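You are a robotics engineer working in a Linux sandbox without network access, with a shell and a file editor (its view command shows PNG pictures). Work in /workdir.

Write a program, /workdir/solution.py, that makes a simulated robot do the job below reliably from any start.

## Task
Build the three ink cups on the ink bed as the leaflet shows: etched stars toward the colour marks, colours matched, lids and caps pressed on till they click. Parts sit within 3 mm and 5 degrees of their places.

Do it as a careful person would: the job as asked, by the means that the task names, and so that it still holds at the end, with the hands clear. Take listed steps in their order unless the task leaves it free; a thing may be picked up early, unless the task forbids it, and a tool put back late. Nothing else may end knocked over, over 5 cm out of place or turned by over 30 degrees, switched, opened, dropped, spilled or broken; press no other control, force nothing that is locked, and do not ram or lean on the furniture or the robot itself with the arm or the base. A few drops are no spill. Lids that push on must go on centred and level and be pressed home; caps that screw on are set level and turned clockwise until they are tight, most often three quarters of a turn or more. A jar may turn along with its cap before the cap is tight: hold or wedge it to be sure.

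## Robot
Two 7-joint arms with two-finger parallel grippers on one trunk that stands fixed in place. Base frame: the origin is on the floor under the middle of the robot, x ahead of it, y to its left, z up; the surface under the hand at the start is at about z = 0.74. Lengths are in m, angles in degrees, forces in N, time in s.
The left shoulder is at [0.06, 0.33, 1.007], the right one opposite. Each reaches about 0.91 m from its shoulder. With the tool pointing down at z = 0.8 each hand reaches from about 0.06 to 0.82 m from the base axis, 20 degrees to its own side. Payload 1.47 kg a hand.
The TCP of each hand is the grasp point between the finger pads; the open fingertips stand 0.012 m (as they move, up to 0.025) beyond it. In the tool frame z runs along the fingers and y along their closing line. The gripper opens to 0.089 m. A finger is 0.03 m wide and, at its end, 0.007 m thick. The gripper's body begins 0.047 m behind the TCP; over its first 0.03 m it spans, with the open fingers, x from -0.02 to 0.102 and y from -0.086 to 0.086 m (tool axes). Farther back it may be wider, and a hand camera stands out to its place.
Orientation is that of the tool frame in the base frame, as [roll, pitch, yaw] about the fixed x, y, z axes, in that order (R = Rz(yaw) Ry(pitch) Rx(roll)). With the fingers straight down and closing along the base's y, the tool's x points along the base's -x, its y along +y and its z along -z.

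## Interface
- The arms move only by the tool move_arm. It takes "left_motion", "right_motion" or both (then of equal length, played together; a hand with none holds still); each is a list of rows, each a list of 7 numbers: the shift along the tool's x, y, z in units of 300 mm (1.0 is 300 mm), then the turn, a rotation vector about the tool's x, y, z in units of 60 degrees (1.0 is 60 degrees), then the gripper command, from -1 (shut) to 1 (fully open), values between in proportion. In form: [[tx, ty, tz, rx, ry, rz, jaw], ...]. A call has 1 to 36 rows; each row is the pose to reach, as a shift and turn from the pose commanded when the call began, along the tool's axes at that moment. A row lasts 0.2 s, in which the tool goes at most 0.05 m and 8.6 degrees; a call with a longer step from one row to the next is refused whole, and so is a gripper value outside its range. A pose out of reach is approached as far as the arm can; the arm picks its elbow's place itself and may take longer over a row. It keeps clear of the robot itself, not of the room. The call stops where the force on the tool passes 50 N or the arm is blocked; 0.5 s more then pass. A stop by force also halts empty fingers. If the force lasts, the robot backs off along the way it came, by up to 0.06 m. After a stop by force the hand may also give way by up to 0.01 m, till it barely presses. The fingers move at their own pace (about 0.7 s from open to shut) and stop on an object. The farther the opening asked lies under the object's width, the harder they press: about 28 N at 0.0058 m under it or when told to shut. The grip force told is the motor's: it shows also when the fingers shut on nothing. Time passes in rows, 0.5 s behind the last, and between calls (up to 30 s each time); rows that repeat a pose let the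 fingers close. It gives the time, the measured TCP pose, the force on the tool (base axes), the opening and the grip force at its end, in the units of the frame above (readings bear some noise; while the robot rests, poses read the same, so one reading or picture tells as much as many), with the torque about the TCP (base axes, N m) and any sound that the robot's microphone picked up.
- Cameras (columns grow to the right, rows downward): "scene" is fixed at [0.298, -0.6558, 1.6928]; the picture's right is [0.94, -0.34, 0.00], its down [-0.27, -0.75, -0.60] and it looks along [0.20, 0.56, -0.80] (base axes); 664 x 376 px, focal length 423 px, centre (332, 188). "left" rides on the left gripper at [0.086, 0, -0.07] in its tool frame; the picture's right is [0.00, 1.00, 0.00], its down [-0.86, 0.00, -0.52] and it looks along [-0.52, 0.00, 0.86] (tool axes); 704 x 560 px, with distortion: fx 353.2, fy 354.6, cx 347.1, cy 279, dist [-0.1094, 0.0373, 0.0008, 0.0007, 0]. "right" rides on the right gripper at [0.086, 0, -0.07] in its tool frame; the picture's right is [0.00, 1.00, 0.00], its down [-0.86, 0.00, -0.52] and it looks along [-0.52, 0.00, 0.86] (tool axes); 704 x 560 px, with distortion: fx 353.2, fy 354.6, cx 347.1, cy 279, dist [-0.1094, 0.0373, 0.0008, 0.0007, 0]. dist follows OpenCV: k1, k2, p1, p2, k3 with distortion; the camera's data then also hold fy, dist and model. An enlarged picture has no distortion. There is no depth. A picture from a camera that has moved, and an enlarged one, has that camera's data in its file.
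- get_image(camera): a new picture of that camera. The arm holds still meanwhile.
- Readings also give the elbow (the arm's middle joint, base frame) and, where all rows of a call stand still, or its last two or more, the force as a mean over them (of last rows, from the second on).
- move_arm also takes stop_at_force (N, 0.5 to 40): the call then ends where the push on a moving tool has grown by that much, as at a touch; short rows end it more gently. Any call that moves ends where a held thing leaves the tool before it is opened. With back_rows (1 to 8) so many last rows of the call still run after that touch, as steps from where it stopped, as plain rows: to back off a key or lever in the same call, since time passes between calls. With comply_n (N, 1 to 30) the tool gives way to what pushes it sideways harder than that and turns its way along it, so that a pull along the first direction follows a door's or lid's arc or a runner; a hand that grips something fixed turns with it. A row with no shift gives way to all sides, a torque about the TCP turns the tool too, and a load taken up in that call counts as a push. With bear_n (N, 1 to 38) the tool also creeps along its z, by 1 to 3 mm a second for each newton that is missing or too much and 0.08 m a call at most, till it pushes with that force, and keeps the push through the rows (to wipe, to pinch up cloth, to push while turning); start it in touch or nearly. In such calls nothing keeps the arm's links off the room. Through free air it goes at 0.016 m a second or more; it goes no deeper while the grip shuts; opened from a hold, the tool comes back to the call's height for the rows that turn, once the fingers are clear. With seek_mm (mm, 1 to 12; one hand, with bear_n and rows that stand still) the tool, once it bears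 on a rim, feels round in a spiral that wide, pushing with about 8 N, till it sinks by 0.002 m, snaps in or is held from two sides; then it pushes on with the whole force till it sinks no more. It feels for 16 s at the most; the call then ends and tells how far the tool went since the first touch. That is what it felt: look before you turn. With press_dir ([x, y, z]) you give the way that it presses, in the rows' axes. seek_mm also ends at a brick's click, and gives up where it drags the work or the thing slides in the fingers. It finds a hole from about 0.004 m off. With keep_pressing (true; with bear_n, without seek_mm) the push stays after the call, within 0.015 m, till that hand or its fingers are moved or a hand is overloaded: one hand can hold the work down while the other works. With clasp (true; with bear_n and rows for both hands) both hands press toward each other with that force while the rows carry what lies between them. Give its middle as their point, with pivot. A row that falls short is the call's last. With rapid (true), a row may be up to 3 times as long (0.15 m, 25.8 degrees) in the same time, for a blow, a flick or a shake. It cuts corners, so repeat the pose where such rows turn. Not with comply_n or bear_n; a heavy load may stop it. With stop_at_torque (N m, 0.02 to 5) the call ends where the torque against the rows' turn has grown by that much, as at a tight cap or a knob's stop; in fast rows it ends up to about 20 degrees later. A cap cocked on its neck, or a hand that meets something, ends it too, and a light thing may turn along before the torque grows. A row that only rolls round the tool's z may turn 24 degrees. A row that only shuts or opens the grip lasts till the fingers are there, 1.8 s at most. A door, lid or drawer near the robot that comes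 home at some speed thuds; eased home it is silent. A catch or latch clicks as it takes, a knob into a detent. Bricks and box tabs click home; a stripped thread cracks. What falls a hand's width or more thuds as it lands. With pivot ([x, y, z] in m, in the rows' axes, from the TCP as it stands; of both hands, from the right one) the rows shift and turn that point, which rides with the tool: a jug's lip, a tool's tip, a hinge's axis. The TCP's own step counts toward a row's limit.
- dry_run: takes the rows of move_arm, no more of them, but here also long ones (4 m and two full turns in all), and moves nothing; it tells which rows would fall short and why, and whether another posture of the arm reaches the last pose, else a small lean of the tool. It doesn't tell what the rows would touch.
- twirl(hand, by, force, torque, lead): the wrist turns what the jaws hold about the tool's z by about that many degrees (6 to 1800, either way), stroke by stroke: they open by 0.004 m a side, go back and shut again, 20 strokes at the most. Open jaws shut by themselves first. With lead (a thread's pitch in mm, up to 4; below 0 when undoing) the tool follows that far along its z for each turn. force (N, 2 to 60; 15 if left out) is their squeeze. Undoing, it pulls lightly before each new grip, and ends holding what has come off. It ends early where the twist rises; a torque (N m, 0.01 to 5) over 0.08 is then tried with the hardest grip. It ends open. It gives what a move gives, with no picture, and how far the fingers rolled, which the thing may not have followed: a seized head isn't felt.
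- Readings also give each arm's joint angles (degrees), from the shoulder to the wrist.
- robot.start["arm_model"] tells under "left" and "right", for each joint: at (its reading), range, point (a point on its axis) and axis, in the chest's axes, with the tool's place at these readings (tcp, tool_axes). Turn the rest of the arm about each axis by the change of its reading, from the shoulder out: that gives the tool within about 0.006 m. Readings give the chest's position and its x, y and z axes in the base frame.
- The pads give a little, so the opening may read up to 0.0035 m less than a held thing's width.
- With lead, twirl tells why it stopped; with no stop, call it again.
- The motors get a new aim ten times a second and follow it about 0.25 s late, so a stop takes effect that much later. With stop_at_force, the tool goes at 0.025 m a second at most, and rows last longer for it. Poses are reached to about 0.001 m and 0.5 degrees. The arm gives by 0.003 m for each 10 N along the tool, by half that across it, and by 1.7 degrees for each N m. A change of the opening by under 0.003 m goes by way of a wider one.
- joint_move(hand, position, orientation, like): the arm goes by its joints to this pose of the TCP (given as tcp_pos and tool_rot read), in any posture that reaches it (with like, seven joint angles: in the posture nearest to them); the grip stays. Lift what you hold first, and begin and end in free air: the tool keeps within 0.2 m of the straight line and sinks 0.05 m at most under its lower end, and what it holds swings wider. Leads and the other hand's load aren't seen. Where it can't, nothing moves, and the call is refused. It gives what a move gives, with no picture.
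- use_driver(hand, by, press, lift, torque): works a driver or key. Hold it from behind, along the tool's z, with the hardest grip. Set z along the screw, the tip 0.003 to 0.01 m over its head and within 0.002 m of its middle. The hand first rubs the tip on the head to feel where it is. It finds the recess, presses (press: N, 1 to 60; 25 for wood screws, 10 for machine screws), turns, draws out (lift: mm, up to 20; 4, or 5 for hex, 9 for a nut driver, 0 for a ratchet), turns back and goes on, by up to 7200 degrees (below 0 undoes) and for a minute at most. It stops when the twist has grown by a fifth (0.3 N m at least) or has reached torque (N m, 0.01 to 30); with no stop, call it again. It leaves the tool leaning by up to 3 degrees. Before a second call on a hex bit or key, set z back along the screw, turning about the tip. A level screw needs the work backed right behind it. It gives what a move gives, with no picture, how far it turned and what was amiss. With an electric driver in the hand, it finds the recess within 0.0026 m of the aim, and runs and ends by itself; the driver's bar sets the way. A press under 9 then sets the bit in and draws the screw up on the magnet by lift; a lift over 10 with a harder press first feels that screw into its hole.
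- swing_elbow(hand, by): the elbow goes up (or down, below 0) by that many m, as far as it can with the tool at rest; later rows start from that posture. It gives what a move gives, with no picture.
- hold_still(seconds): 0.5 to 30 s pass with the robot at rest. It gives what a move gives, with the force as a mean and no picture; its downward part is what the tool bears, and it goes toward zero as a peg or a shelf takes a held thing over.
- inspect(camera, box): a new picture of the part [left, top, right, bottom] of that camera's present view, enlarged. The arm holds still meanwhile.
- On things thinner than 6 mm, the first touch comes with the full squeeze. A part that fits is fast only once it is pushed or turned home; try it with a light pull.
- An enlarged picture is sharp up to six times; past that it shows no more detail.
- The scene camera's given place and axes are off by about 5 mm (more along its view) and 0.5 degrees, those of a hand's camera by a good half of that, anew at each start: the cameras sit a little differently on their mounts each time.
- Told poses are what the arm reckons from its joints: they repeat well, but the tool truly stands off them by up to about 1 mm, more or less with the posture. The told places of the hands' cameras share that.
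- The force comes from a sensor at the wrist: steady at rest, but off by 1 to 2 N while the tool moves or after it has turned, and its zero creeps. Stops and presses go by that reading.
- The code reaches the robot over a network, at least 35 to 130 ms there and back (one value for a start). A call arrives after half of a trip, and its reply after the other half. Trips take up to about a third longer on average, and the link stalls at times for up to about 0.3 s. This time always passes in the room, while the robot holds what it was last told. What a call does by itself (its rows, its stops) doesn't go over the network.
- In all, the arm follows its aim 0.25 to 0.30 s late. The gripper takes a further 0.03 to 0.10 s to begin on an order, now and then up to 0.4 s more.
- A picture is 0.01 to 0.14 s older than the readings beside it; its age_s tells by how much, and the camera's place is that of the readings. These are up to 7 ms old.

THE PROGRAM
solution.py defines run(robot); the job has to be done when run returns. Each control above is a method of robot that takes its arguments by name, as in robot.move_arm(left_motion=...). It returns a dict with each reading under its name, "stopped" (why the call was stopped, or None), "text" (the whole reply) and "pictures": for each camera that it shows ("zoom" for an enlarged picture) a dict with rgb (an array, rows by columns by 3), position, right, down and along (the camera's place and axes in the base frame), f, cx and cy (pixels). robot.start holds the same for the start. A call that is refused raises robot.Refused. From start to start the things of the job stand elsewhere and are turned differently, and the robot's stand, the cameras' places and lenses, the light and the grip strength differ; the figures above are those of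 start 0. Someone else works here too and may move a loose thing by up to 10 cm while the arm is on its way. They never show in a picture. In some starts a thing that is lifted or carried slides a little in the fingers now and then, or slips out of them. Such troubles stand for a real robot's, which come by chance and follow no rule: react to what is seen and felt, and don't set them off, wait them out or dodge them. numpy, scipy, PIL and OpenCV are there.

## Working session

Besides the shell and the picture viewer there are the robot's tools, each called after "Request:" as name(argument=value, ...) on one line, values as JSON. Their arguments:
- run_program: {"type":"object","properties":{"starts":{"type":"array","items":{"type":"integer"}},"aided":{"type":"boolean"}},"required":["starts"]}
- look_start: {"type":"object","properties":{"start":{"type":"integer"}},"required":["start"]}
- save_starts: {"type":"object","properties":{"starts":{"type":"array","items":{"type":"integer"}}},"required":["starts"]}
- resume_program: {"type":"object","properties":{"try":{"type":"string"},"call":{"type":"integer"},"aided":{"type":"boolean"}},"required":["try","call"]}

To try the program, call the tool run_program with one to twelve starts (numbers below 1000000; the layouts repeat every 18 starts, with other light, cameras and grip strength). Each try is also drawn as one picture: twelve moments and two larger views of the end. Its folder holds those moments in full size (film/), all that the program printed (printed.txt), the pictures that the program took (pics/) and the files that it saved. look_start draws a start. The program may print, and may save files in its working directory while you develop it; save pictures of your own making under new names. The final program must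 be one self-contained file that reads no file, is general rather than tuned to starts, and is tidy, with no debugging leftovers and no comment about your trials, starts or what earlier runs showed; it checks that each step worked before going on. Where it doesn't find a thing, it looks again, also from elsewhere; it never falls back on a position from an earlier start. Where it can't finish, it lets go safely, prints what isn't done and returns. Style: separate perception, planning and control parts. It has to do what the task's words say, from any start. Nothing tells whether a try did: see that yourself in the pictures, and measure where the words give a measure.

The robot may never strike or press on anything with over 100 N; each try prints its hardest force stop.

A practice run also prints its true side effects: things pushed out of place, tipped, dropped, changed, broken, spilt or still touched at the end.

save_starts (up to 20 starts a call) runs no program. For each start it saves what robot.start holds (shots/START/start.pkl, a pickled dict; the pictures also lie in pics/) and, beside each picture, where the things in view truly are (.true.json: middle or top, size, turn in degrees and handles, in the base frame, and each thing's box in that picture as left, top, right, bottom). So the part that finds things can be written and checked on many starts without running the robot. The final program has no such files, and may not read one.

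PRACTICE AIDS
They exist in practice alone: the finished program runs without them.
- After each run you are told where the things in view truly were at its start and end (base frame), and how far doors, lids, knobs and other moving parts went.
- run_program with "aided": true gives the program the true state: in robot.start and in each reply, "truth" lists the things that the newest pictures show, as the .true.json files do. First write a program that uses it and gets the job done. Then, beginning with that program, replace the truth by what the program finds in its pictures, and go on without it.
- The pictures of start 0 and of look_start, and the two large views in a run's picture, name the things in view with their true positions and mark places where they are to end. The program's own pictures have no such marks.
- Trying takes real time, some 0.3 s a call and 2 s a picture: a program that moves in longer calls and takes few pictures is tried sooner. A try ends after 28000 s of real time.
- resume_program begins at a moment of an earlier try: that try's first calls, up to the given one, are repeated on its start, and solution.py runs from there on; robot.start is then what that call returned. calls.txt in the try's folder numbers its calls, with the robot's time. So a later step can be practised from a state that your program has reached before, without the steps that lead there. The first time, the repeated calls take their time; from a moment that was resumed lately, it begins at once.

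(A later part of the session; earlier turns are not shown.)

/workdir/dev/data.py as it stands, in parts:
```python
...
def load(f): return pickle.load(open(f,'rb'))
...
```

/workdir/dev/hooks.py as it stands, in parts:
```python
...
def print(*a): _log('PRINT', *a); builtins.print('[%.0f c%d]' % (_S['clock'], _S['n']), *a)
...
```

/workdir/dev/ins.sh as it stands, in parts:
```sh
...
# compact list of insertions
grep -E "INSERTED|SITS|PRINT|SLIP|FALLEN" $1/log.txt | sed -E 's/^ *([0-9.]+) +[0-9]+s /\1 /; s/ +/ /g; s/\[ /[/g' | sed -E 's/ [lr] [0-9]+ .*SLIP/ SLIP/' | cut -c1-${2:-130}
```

```bash
cd /workdir; grep -E " l [0-9]+ " runs/021_start7/log.txt | grep -v "stop_at\|bear_n\| l 1 " | sed -E 's/^ *([0-9.]+) +[0-9]+s /\1 /; s/ +/ /g; s/dev.*q /q /; s/ err.*//' | cut -c1-200 | sed -n '8,50p'; python3 - <<'E'
import pickle
d=pickle.load(open('/workdir/shots/7/start.pkl','rb')); print(d['arm_model']['left']['range'], d['arm_model']['right']['range'])
E
```

```text
26.2 c15 l 7 [ 349.4 428.9 1000. 0.3 10.2 0. ] q [-151 56 143 148 -32 73 11] e1205 dt2.1 
47.0 c29 l 13 [659.2 65.5 894.2 59.8 7.8 0.1] q [-135 -44 152 72 12 68 79] e1188 dt5.4 
50.2 c31 l 12 [667. 43.9 896. -20. 8. 0.1] q [-134 -41 150 78 22 59 -6] e1198 dt3.2 
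53.5 c33 l 13 [648.9 48.7 896.5 -99.8 15. 0.2] q [-139 -41 151 76 36 68 -96] e1199 dt3.3 
57.3 c35 l 15 [ 350.1 428.7 1000.4 -0. 9.9 -0.1] q [-152 55 144 148 -31 72 9] e1210 dt3.8 
83.8 c43 l 17 [683.1 523.5 850.3 75. 10.1 0.1] q [-163 -48 135 82 28 57 45] e1175 dt12.7 
85.8 c45 l 6 [683.1 523.1 785.1 75. 10.1 0.1] q [-164 -54 137 84 32 51 43] e1148 dt2.0 
94.3 c48 l 21 [635.6 -88. 866.3 -0. 10.1 -0.2] q [-126 -52 152 63 18 61 29] e1151 dt4.9
96.4 c50 l 6 [646.4 -86.7 792.8 0. 10.3 0.2] q [-126 -60 150 63 23 55 27] e1113 dt2.1
114.3 c55 l 4 [645.4 -87.5 865.9 -0.5 13.1 0.1] q [-121 -54 143 64 25 58 26] e1144 dt1.5 
119.1 c57 l 20 [425.6 308.5 848.2 117.3 -0.1 -0.1] q [-64 -22 68 147 29 46 98] e1286 dt4.8 
121.1 c59 l 6 [426.7 308.9 782.4 117.4 0.2 0. ] q [-97 -12 103 149 24 30 103] e1291 dt2.0 
129.6 c62 l 20 [649.4 0. 863.6 0.3 -0.1 -0.1] q [-131 -53 145 63 29 72 17] e1150 dt4.9
131.6 c64 l 6 [648.9 -0. 791.6 -0.1 0.3 0.1] q [-131 -57 147 67 30 64 15] e1128 dt2.0
136.2 c67 l 4 [649.6 0.3 864.6 -0.1 0.2 -0. ] q [-131 -53 144 62 30 73 16] e1148 dt1.4 
139.2 c69 l 11 [560.9 294.4 847.9 16.7 0.1 0. ] q [-127 -23 128 118 24 50 4] e1263 dt3.0 
141.2 c71 l 6 [561.2 294.8 782.1 17.1 0.1 0.2] q [-133 -31 135 119 32 42 -1] e1239 dt2.0 
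151.5 c74 l 30 [ 649.8 87.9 863.9 -179.9 0. 0.4] q [-141 -40 157 80 17 63 -167] e1199 dt6.7
153.5 c76 l 6 [ 649.3 88.9 791.1 -179.9 1.5 -0. ] q [-143 -47 159 80 19 58 -168] e1171 dt2.0
160.8 c80 l 4 [ 650.2 88.5 863.1 -179.9 1.3 -0. ] q [-141 -42 155 77 18 66 -168] e1192 dt1.5 
168.0 c82 l 30 [ 350.4 428.8 1000.6 0.2 9.9 0.2] q [-153 55 144 148 -31 72 9] e1211 dt7.2 
219.6 c110 l 15 [628.9 392.8 851. 10.1 -0.2 0.2] q [-146 -37 130 99 32 59 -17] e1219 dt3.6 
221.6 c112 l 6 [629.5 391.9 786.2 10.1 -0.1 0.1] q [-149 -43 136 101 37 52 -19] e1196 dt2.0 
229.1 c115 l 15 [669.3 0.1 877. 0.2 0.2 -0.1] q [-134 -58 142 51 32 79 16] e1126 dt3.7
231.1 c117 l 6 [669.3 0.2 804.1 0.3 0.3 0.1] q [-132 -62 142 58 35 70 14] e1108 dt2.0
235.3 c120 l 4 [669.4 -1.1 881.2 0.3 0.3 0.1] q [-133 -59 138 51 35 80 16] e1125 dt1.4 
239.5 c122 l 16 [516.9 462.8 852.2 19.9 -0.3 0.1] q [-134 -22 115 124 26 49 -15] e1271 dt4.2 
241.5 c124 l 6 [516.8 462.1 787.4 19.9 -0.2 0.1] q [-143 -30 126 125 36 43 -22] e1246 dt2.0 
249.0 c127 l 16 [670.3 87.6 877.8 -20. 0.1 -0.2] q [-134 -48 141 70 30 71 -13] e1171 dt3.9
251.0 c129 l 6 [670.1 87.5 804.6 -20. 0.4 0.1] q [-133 -53 141 75 34 62 -16] e1149 dt2.0
255.4 c132 l 4 [671. 87.3 879.2 -20. 0.4 0.1] q [-132 -49 137 71 32 71 -14] e1170 dt1.5 
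258.7 c134 l 12 [917.8 344.7 872.7 0. 50. -0. ] q [-162 -71 144 52 68 19 -37] e1063 dt3.3 
260.5 c136 l 5 [916.2 345.8 819.7 -0. 50. 0.1] q [-164 -77 146 48 70 17 -39] e1030 dt1.8 
269.7 c139 l 18 [448.6 81.2 870.9 -30.1 49.8 -0.1] q [ -46 -15 84 143 161 12 -145] e1291 dt4.3
271.9 c141 l 7 [510.1 47. 799.3 -30.1 49.9 0.2] q [ -84 -36 122 132 156 24 -127] e1228 dt2.2
279.7 c144 l 20 [349.4 428.7 999.4 -0.3 10. 0.1] q [ 68 -40 -57 126 142 -71 -155] e1249 dt4.8 
309.6 c159 l 18 [601.7 368.1 998.7 -0.4 4.1 0.1] q [ 168 -57 -141 29 147 -95 -174] e1132 dt3.0 ['left hand out of reach, approached as far as the arm can: row 9 (row 9: joint 6, 7 at its end (1 is at 
310.7 c160 l 11 [602.1 367.8 998.4 -0.3 4.1 0.1] q [ 168 -58 -140 28 146 -96 -174] e1129 dt1.1 ['left hand out of reach, approached as far as the arm can: row 2 (row 2: joint 6, 7 at its end (1 is at 
311.7 c161 l 11 [602.8 367.1 997. -0.3 4. 0.1] q [ 169 -58 -140 27 146 -96 -174] e1127 dt1.0 ['left hand out of reach, approached as far as the arm can: row 2 (row 2: joint 6, 7 at its end (1 is at th
312.7 c162 l 11 [602.7 367.2 997.3 -0.3 4.1 0.1] q [ 169 -58 -140 27 146 -96 -174] e1128 dt1.0 ['left hand out of reach, approached as far as the arm can: row 2 (row 2: joint 6, 7 at its end (1 is at 
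313.8 c163 l 11 [603.7 366.6 996.1 -0.3 4.2 0.1] q [ 169 -58 -140 27 146 -96 -174] e1126 dt1.1 ['left hand out of reach, approached as far as the arm can: row 2 (row 2: joint 6, 7 at its end (1 is at 
314.8 c164 l 11 [604.8 366.1 996.1 -0.2 4.4 0.1] q [ 169 -59 -140 26 146 -96 -174] e1125 dt1.0 ['left hand out of reach, approached as far as the arm can: row 2 (row 2: joint 6, 7 at its end (1 is at 
315.9 c165 l 11 [604.8 366.1 996.2 -0.3 4.4 0.2] q [ 169 -59 -140 26 146 -96 -174] e1125 dt1.1 ['left hand out of reach, approached as far as the arm can: row 2 (row 2: joint 6, 7 at its end (1 is at 
[[-175.0, 175.0], [-116.0, 118.0], [-175.0, 175.0], [-3.0, 181.0], [-175.0, 175.0], [-95.0, 178.0], [-175.0, 175.0]] [[-175.0, 175.0], [-116.0, 118.0], [-175.0, 175.0], [-3.0, 181.0], [-175.0, 175.0], [-95.0, 178.0], [-175.0, 175.0]]
```

```bash
cd /workdir; cat dev/arm0.py | head -40; python3 - <<'E'
import re,glob,numpy as np
np.set_printoptions(suppress=True,linewidth=200)
for f in sorted(glob.glob('/workdir/runs/021*/log.txt')):
    Q={'l':[],'r':[]}; slow=0; E=[]
    for l in open(f):
        m=re.search(r' ([lr]) (\d+) .* q \[([^]]*)\] e(\d+) dt([\d.]+)',l)
        if m:
            Q[m[1]].append(np.array(m[3].split(),int)); E.append(int(m[4]))
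            if 'bear' not in l and 'stop_at' not in l and float(m[5])>int(m[2])*0.2+5: slow+=1
    print(f[-16:-8],'slow',slow,'elbow min',min(E),[(h,np.min(q,0).tolist(),np.max(q,0).tolist()) for h,q in Q.items()])
E
```

```text
import numpy as np, cv2, pickle, time
from scipy.spatial.transform import Rotation
np.set_printoptions(suppress=True, linewidth=200, precision=2)
FLIP = np.diag([1., -1., -1.])
def attitude(az, tilt=0., roll=0.):
    return Rotation.from_euler('ZXY', [az, roll, -tilt], degrees=True).as_matrix() @ FLIP
CAM = np.array([86, 0, -70.]); ALONG = np.array([-0.517, 0, 0.856])
def ext(w): return 25.0 - 55 + np.sqrt(55**2 - ((w - 18) / 2) ** 2)
def stretch(side, q):
    z = attitude(*q[3:])[:, 2]; d = np.array([60, 330 * side, 1007]) - (np.array(q[:3]) - 247 * z)
    h = d @ z; return np.hypot(np.linalg.norm(d - h * z) - 76, h)
class Arm:
    def __init__(s, robot, hand):
        s.r, s.h = robot, hand
        s.side = 1 if hand == 'left' else -1
        p = np.array(robot.start[hand + '_tcp_pos']) * 1000
        az = np.degrees(np.arctan2(p[1] - 330 * s.side, p[0] - 60)) + s.side * robot.start[hand + '_joint angles'][6]
        s.cmd = np.array([0, 0, 0, az, 0, 0]); s.jaw = 1.0
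        s.read(robot.start); s.cmd = s.pose.copy(); s.truth = robot.start.get('truth')
    def read(s, rep):
        s.rep = rep
        s.p = np.array(rep[s.h + '_tcp_pos']) * 1000; s.R = Rotation.from_euler('xyz', rep[s.h + '_tool_rot'], degrees=True).as_matrix()
        a, r, t = Rotation.from_matrix(s.R @ FLIP).as_euler('ZXY', degrees=True)
        a += 360 * round((s.cmd[3] - a) / 360)
        s.pose = np.r_[s.p, a, -t, r]
        s.F = np.array(rep[s.h + '_contact_force']); s.w = rep[s.h + '_grip_width'] * 1000
    def go(s, *goals, w=None, step=45, turn=8, still=0, free=True, **kw):
        if w is not None: s.jaw = float(np.clip(w / 44.4 - 1, -1, 1))
        path = []; a = s.cmd
        for g in goals:
            g = np.r_[g, a[len(g):]]
            n = int(max(1, np.ceil(np.linalg.norm((g - a)[:3]) / step), np.ceil(np.linalg.norm((g - a)[3:]) / turn)))
            path += [a + (g - a) * k / n for k in range(1, n + 1)]; a = g
        path += [a] * still
        while path:
            part, path = path[:36], path[36:]; R = attitude(*s.cmd[3:]); a = s.cmd
            rows = [list(R.T @ (q[:3] - a[:3]) / 300) + list(Rotation.from_matrix(R.T @ attitude(*q[3:])).as_rotvec(degrees=True) / 60) + [s.jaw] for q in part]
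            s.cmd = part[-1]
            if 'press_dir' in kw: kw['press_dir'] = list(R.T @ np.array([0, 0, -1.]))
            t0 = s.rep['clock']; rep = s.r.move_arm(**{s.h + '_motion': rows}, **kw)
1_start0 slow 1 elbow min 999 [('l', [-168, -84, -11, 38, -55, 18, -168], [1, 57, 160, 169, 134, 91, 149]), ('r', [-164, -66, -14, 43, -53, 21, -97], [3, 64, 152, 170, 46, 86, 119])]
1_start1 slow 2 elbow min 984 [('l', [-159, -92, -33, 37, -48, 13, -113], [22, 68, 137, 168, 125, 96, 97]), ('r', [-152, -62, -49, 38, -53, 19, -95], [74, 75, 151, 170, 43, 79, 86])]
_start10 slow 1 elbow min 1016 [('l', [-129, -65, -20, 45, -44, 24, -102], [21, 63, 132, 169, 55, 83, 61]), ('r', [-151, -57, -28, 35, -49, -32, -96], [32, 78, 151, 169, 41, 87, 83])]
_start12 slow 3 elbow min 1041 [('l', [-163, -68, -11, 39, -55, 22, -96], [17, 66, 151, 169, 50, 88, 94]), ('r', [-153, -75, -31, 38, -44, 19, -124], [20, 65, 150, 168, 65, 95, 68])]
1_start2 slow 1 elbow min 988 [('l', [-152, -75, -9, 40, -77, 22, -106], [21, 75, 150, 169, 54, 83, 87]), ('r', [-165, -89, -20, 42, -44, 24, -99], [9, 44, 129, 169, 118, 98, 87])]
1_start3 slow 2 elbow min 1024 [('l', [-148, -49, -56, 42, -63, -38, -136], [44, 77, 140, 169, 20, 88, 161]), ('r', [-151, -63, -13, 38, -54, 21, -86], [8, 70, 151, 169, 42, 82, 86])]
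1_start5 slow 1 elbow min 1065 [('l', [-152, -65, -32, 40, -60, 19, -106], [22, 65, 152, 168, 38, 86, 81]), ('r', [-162, -70, -11, 55, -56, 22, -176], [0, 67, 173, 169, 74, 83, 124])]
1_start7 slow 1 elbow min 1004 [('l', [-165, -82, -141, 25, -46, -96, -174], [170, 56, 159, 169, 161, 80, 103]), ('r', [-153, -73, -31, 45, -31, 20, -97], [20, 55, 153, 168, 51, 82, 67])]
```

```bash
cd /workdir; cat src/a_models.py
```

```text
"""Builds the three ink cups on the ink bed, in the order of the leaflet.

The file has four parts: models of the things and of the hand, perception,
planning and control. Lengths are in mm and angles in degrees throughout.
A thing's pose is a 4 x 4 matrix. A hand's pose is a "stance":
[x, y, z, azimuth, lean, roll], where the azimuth is the side on which the
hand's camera stands and a positive lean tips the fingers toward that side.
"""
from dataclasses import dataclass, replace
from functools import lru_cache
from itertools import product

import cv2
import numpy as np
from scipy.spatial.transform import Rotation

# ============================================================================
# Geometry
# ============================================================================

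UP = np.array([0.0, 0.0, 1.0])


def pose_of(place=(0, 0, 0), axes=np.eye(3)):
    pose = np.eye(4)
    pose[:3, :3], pose[:3, 3] = axes, place
    return pose


def turned(vector):
    """The rotation matrix of a rotation vector."""
    return Rotation.from_rotvec(vector, degrees=True).as_matrix()


def upright(x, y, z, yaw=0.0):
    return pose_of((x, y, z), turned(yaw * UP))


def inverse(pose):
    return pose_of(-pose[:3, 3] @ pose[:3, :3], pose[:3, :3].T)


def carried(pose, points):
    return np.asarray(points, float) @ pose[:3, :3].T + pose[:3, 3]


def nudge(twist, frame):
    """The motion by a shift and a turn that are given in a frame's axes."""
    return frame @ pose_of(twist[:3], turned(twist[3:])) @ inverse(frame)


def twist_of(pose):
    return np.r_[pose[:3, 3], Rotation.from_matrix(pose[:3, :3]).as_rotvec(degrees=True)]


def bearing(vector):
    return float(np.degrees(np.arctan2(vector[1], vector[0])))


def yaw_of(pose):
    return bearing(pose[:3, 0])


def slant_of(pose):
    return float(np.degrees(np.arccos(np.clip(pose[2, 2], -1, 1))))


def wrapped(angle):
    return (angle + 180) % 360 - 180


def gap(a, b):
    """The level distance between two poses."""
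    return float(np.linalg.norm(a[:2, 3] - b[:2, 3]))


def attitude(azimuth, lean=0.0, roll=0.0):
    turn = Rotation.from_euler('ZXY', [azimuth, roll, -lean], degrees=True)
    return turn.as_matrix() * [1, -1, -1]


def tool_pose(stance):
    return pose_of(stance[:3], attitude(*stance[3:]))


def stance_of(pose, near_azimuth):
    turn = Rotation.from_matrix(pose[:3, :3] * [1, -1, -1])
    azimuth, roll, pitch = turn.as_euler('ZXY', degrees=True)
    return np.r_[pose[:3, 3], near_azimuth + wrapped(azimuth - near_azimuth), -pitch, roll]


def shifted(stance, shift):
    return stance + np.r_[shift, 0, 0, 0]


# ============================================================================
# Models of the things and of the hand
# ============================================================================

def outside_by(excess):
    """Signed distance from how far points exceed each of a solid's bounds."""
    return np.linalg.norm(np.maximum(excess, 0), axis=-1) + np.minimum(excess.max(-1), 0)


class Block:
    def __init__(self, x, y, z):
        self.low, self.high = np.array([x, y, z], float).T

    def distance(self, points):
        return outside_by(np.maximum(self.low - points, points - self.high))

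    def corners(self):
        return np.array(list(product(*zip(self.low, self.high))))


class Tube:
    def __init__(self, inner, outer, z, at=(0, 0)):
        self.inner, self.outer, self.z, self.at = inner or -outer, outer, z, at

    def distance(self, points):
        r = np.hypot(points[..., 0] - self.at[0], points[..., 1] - self.at[1])
        z = points[..., 2]
        return outside_by(np.stack([np.maximum(self.inner - r, r - self.outer),
                                    np.maximum(self.z[0] - z, z - self.z[1])], -1))

    def corners(self):
        return np.vstack([circle(self.outer, z, self.at, 16)[:, :3] for z in self.z])


class Tent:
    """A card that stands folded like a roof, with its front foot along y."""

    def __init__(self, width, length, rise):
        self.half, self.sin, self.cos = width / 2, np.sin(np.radians(rise)), np.cos(np.radians(rise))
        self.ridge, self.height = length * self.cos, length * self.sin

    def distance(self, points):
        x, y, z = np.moveaxis(points, -1, 0)
        slope = z * self.cos + (np.abs(x - self.ridge) - self.ridge) * self.sin
        return np.maximum.reduce([slope, np.abs(y) - self.half, z - self.height])

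    def corners(self):
        section = (0, 0), (self.ridge, self.height), (2 * self.ridge, 0)
        return np.array([(x, y, z) for x, z in section for y in (-self.half, self.half)])


def circle(radius, z, at=(0, 0), count=None):
    """Samples of a level circle, as rows of a point and its tangent."""
    angle = np.linspace(0, 2 * np.pi, count or max(12, int(radius * 1.8)), endpoint=False)
    cos, sin, zero = np.cos(angle), np.sin(angle), 0 * angle
    return np.c_[at[0] + radius * cos, at[1] + radius * sin, zero + z, -sin, cos, zero]


def line(start, end, spacing=4.0):
    start, end = np.array(start, float), np.array(end, float)
    length = np.linalg.norm(end - start)
    count = max(1, int(length / spacing))
    share = (np.arange(count)[:, None] + 0.5) / count
    return np.c_[start + (end - start) * share, np.tile((end - start) / length, (count, 1))]


def polygon(corners, z, spacing=4.0):
    return np.vstack([line((*a, z), (*b, z), spacing)
                      for a, b in zip(corners, np.roll(corners, -1, 0))])


def rectangle(x, y, z, spacing=4.0):
    return polygon([(x[0], y[0]), (x[1], y[0]), (x[1], y[1]), (x[0], y[1])], z, spacing)


@dataclass(eq=False)
class Shape:
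    """What a kind of thing looks like; its origin is under its middle."""
    name: str
    solids: list
    outline: np.ndarray        # level edges that stand out from above
    details: np.ndarray        # its other edges
    skin: np.ndarray           # points that show its colour
    walls: tuple = ()          # round walls as (radius, from z, to z)
    is_round: bool = True

    def __post_init__(self):
        self.edges = np.vstack([self.outline, self.details])
        self.corners = np.vstack([solid.corners() for solid in self.solids])
        self.height = self.corners[:, 2].max()
        self.radius = np.linalg.norm(self.corners[:, :2], axis=1).max()
        self.level = float(np.median(self.outline[:, 2]))

    def distance(self, points):
        return np.minimum.reduce([solid.distance(points) for solid in self.solids])

    def edges_from(self, eye):
        """The edges, with the round walls' flanks as seen from a point."""
        flanks = []
        for (radius, low, high), side in product(self.walls, (-1, 1)):
            if np.hypot(*eye[:2]) > radius + 8:
                angle = np.arctan2(eye[1], eye[0]) + side * np.arccos(radius / np.hypot(*eye[:2]))
                foot = radius * np.cos(angle), radius * np.sin(angle)
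                flanks.append(line((*foot, low), (*foot, high), 3.0))
        return np.vstack([self.edges] + flanks)


def turned_shape(name, solids, outline, details, skin, walls):
    def circles(rims):
        return np.vstack([circle(*rim) for rim in rims])
    return Shape(name, solids, circles(outline), circles(details), circles(skin)[:, :3], walls)


TABLE_HEIGHT = 740.0
PITCH = 88.0
STATIONS = (PITCH, 0.0, -PITCH)
BED_HEIGHT = 16.0
CUP_X = 20.0
PINS = ((36.0, 142.0), (36.0, -142.0))
RIB_X, RIB_WIDTH = 33.6, 4.8
STAR_X = -33.0


def mark_points(station):
    return np.array([(x, station + y, 0) for x in (-69, -66, -63) for y in range(-18, 19, 6)], float)


def bed_shape():
    outline = [rectangle((-77.4, 65.4), (-157.3, 157.3), -0.6, 9.0)]
    solids = [Block((-77.4, 65.4), (-157.3, 157.3), (-BED_HEIGHT, -0.3)),
              Block((-18, 6), (-180, 180), (-BED_HEIGHT, -8))]
    for pin in PINS:
        solids += [Tube(0, 9, (0, 11), pin), Tube(0, 3, (0, 25), pin)]
    fences = []
    for y in STATIONS:
        outline.append(rectangle((-73.1, -59.0), (y - 24, y + 24), 0.0))
        for end in (-1, 1):
            solids.append(Block(sorted((end * 31, end * 53.3)), (y - 31.3, y + 31.3), (-1, 3.5)))
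            fences += [line((end * x, y - 27, 4.1), (end * x, y + 27, 4.1), 6.0) for x in (50.8, 53.3)]
            fences += [line((end * 32, y + side, 4.1), (end * 49, y + side, 4.1))
                       for side in (-31.3, -28.7, 28.7, 31.3)]
    skin = np.vstack([mark_points(y) for y in STATIONS])
    return Shape('bed', solids, np.vstack(outline), np.vstack(fences), skin, is_round=False)


def plate_shape():
    angle = np.radians(np.arange(10) * 36)
    reach = np.where(np.arange(10) % 2, 5.45, 13.7)
    star = polygon(np.c_[STAR_X + reach * np.cos(angle), reach * np.sin(angle)], 10.3, 2.5)
    size = (-50, 50), (-28, 28)
    skin = np.array([(x, y, 10) for x in range(-12, 45, 8) for y in range(-20, 21, 10)], float)
    return Shape('plate', [Block(*size, (0, 10))], rectangle((-49.5, 49.5), (-27.65, 27.65), 9.8),
                 np.vstack([star, rectangle(*size, 0.4, 8.0)]), skin, is_round=False)


def frame_shape():
    rib = RIB_X - RIB_WIDTH / 2, RIB_X + RIB_WIDTH / 2
    outline = [circle(25.75, 2.2, (-2.7, y)) for y in STATIONS] + [rectangle((-35.8, 35.9), (-154, 154), 2.2, 8.0)]
    details = [circle(3.6, 2, (13.3, y)) for _, y in PINS] + [rectangle(rib, (-154, 154), 20, 8.0)]
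    solids = [Block((-36, 36), (-154, 154), (0, 2)), Block(rib, (-154, 154), (0, 20))]
    skin = np.array([(x, y, 2) for x in range(-24, 25, 8) for y in (-125, -44, 44, 125)], float)
    return Shape('frame', solids, np.vstack(outline), np.vstack(details), skin, is_round=False)


def leaflet_shape():
    tent = Tent(421, 300, 60)

    def on_card(y, along):
        return along * tent.cos, y, 1.5 + along * tent.sin
    foot = line(on_card(-tent.half, 0), on_card(tent.half, 0), 6.0)
    sides = [line(on_card(y, 0), on_card(y, 200)) for y in (-tent.half, tent.half)]
    skin = np.array([on_card(y, 2.5) for y in range(-200, 201, 10)])
    return Shape('leaflet', [tent], foot, np.vstack(sides), skin, is_round=False)


BED, PLATE, FRAME, LEAFLET = bed_shape(), plate_shape(), frame_shape(), leaflet_shape()
RING = turned_shape(
    'ring', [Tube(20.8, 24.9, (0, 12)), Tube(21.6, 24.0, (0, 13))],
    outline=[(24.9, 12.2), (20.8, 12.2)], details=[(24.9, 0.5), (20.8, 0.5)],
    skin=[(22.8, 13)], walls=[(24.9, 1, 12)])
BARREL = turned_shape(
    'barrel', [Tube(16.85, 20.4, (0, 7)), Tube(16.85, 24.9, (6.5, 37)),
               Tube(21.2, 24.9, (7, 42)), Tube(21.6, 23.9, (7, 43))],
    outline=[(24.9, 42), (21.4, 43)], details=[(16.85, 37), (16.85, 0), (24.9, 7)],
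    skin=[(22.8, 43), (19, 37)], walls=[(24.9, 8, 41)])
CORE = turned_shape(
    'core', [Tube(0, 13, (0, 15)), Tube(0, 7, (0, 36)), Tube(0, 20.45, (35, 38)), Tube(0, 6, (36, 54))],
    outline=[(20.6, 38)], details=[(20.5, 35.1), (5.8, 53.3), (13, 14.5), (13, 0.5)],
    skin=[(11, 38), (16, 38)], walls=[(13, 1, 14), (6, 39, 53), (7, 16, 34)])
LID = turned_shape(
    'lid', [Tube(0, 28.4, (0, 20.6)), Tube(0, 25.9, (0, 23.1)), Tube(3.9, 6, (20, 30))],
    outline=[(28.5, 20.8)], details=[(28.4, 0.3), (26.1, 23.4), (3.8, 30.1), (5.8, 29.9)],
    skin=[(13, 23.1), (21, 23.1)], walls=[(28.4, 1, 20)])
CAP = turned_shape(
    'cap', [Tube(0, 9, (0, 13.5)), Tube(0, 7.7, (0, 15))],
    outline=[(8.9, 13.9, (0, 0), 28)], details=[(8.9, 0.1, (0, 0), 28)],
    skin=[(3, 15), (6, 15)], walls=[(9, 1, 13)])

STOCK = {PLATE: 3, FRAME: 1, RING: 3, BARREL: 3, CORE: 3, LID: 3, CAP: 3, LEAFLET: 1}
COLOURED = (BARREL, LID)
CLICKING = (LID, CAP)
GRIP_WIDTHS = {PLATE: 56, FRAME: RIB_WIDTH, RING: 50, BARREL: 50, CORE: 12, LID: 57, CAP: 18}


@dataclass(eq=False)
class Thing:
    shape: Shape
    pose: np.ndarray
    colour: str = None
    score: float = 1.0
    built: bool = False
    lost: bool = False
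    clicked: bool = False

    @property
    def middle(self):
        return carried(self.pose, self.shape.height / 2 * UP)

    def distance(self, points):
        return self.shape.distance(carried(inverse(self.pose), points))

    def plan_distance(self, points):
        """How far points lie outside this thing as seen from above."""
        local = carried(inverse(self.pose), points * [1, 1, 0] + self.pose[2, 3] * UP)
        if self.shape.is_round:
            return np.linalg.norm(local[..., :2], axis=-1) - self.shape.radius
        return self.shape.distance(local * [1, 1, 0] + (self.shape.corners[:, 2].min() + 1) * UP)

    def covers(self, other):
        return self.plan_distance(other.pose[:3, 3]) < 0

    def __str__(self):
        return f'{self.colour} {self.shape.name}' if self.shape in COLOURED else self.shape.name


class Table:
    """The table top: its height and its convex outline, given anticlockwise."""

    def __init__(self, z, outline):
        along = np.roll(outline, -1, 0) - outline
        self.z, self.outline = z, outline
        self.inward = along[:, ::-1] * [-1, 1] / np.linalg.norm(along, axis=1, keepdims=True)
        self.levels = (self.inward * outline).sum(1)

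    def margin(self, points):
        """How far points lie inside the outline."""
        return (points[..., :2] @ self.inward.T - self.levels).min(-1)


FULL_OPENING = 88.8
FINGER_HALF_WIDTH = 15.0
CAMERA_PLACE = np.array([86.0, 0.0, -70.0])
CAMERA_ALONG = np.array([-0.517, 0.0, 0.856])


def fingertip(opening):
    """How far the fingertips stand beyond the TCP; they swing on 55 mm links."""
    return np.sqrt(55 ** 2 - ((opening - 18) / 2) ** 2) - 30


def finger_pieces(opening):
    """Corners of the convex pieces of both fingers, in the tool's frame."""
    pad, tip = opening / 2, fingertip(opening)
    elbow_y, elbow_z = np.interp(opening, (0, 22, 58, 89), (53, 63, 77, 87)), -38 - opening ** 2 / 290
    sections = [
        (FINGER_HALF_WIDTH, [(pad, tip), (pad + 7, tip), (pad + 7, tip - 8), (pad, tip - 8)]),
        (FINGER_HALF_WIDTH, [(pad, tip - 7.5), (pad + 14, tip - 7.5), (pad + 14, tip - 42), (pad, tip - 42)]),
        (12, [(pad, tip - 36), (pad + 24, tip - 36), (pad + 26, tip - 56), (pad, tip - 56)]),
        (9, [(pad + 20, tip - 42), (elbow_y, elbow_z), (elbow_y, elbow_z - 12), (12, -62), (pad, tip - 50)])]
    return [np.array([(x, side * y, z) for x in (-half, half) for y, z in section])
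            for half, section in sections for side in (-1, 1)]


def fingertip_shape():
    """The edges of the open fingers that stand out against the table in the hand's own camera."""
    rounding = 0.4
    pad, tip, half = FULL_OPENING / 2 + rounding, fingertip(FULL_OPENING) - rounding, FINGER_HALF_WIDTH - rounding
    strokes = [((-12, pad, tip), (10, pad, tip)), ((-half, pad, tip - 3), (-half, pad, tip - 30)),
               ((half, pad + 1.2, tip), (half, pad + 5, tip))]
    edges = np.vstack([line(*np.multiply(stroke, (1, side, 1)), 0.8) for stroke in strokes for side in (-1, 1)])
    return Shape('fingertips', [PALM], edges, edges[:0], edges[:0, :3], is_round=False)


PALM = Block((-23, 23), (-52, 52), (-62, -45))
FINGERTIPS = fingertip_shape()
HAND_BODY = [Block((-23, 23), (-52, 52), (-95, -45)), Block((-38, 38), (-52, 52), (-250, -95)),
             Block((-58, -33), (-20, 20), (-120, -75)), Block((74, 112), (-16, 16), (-100, -60)),
             Block((30, 80), (-8, 8), (-140, -100))]

PARKED_HAND = turned_shape('hand', [Tube(0, 130, (-50, 300))], [(130, 0)], [(130, 0)], [(0, 0)], [])
```

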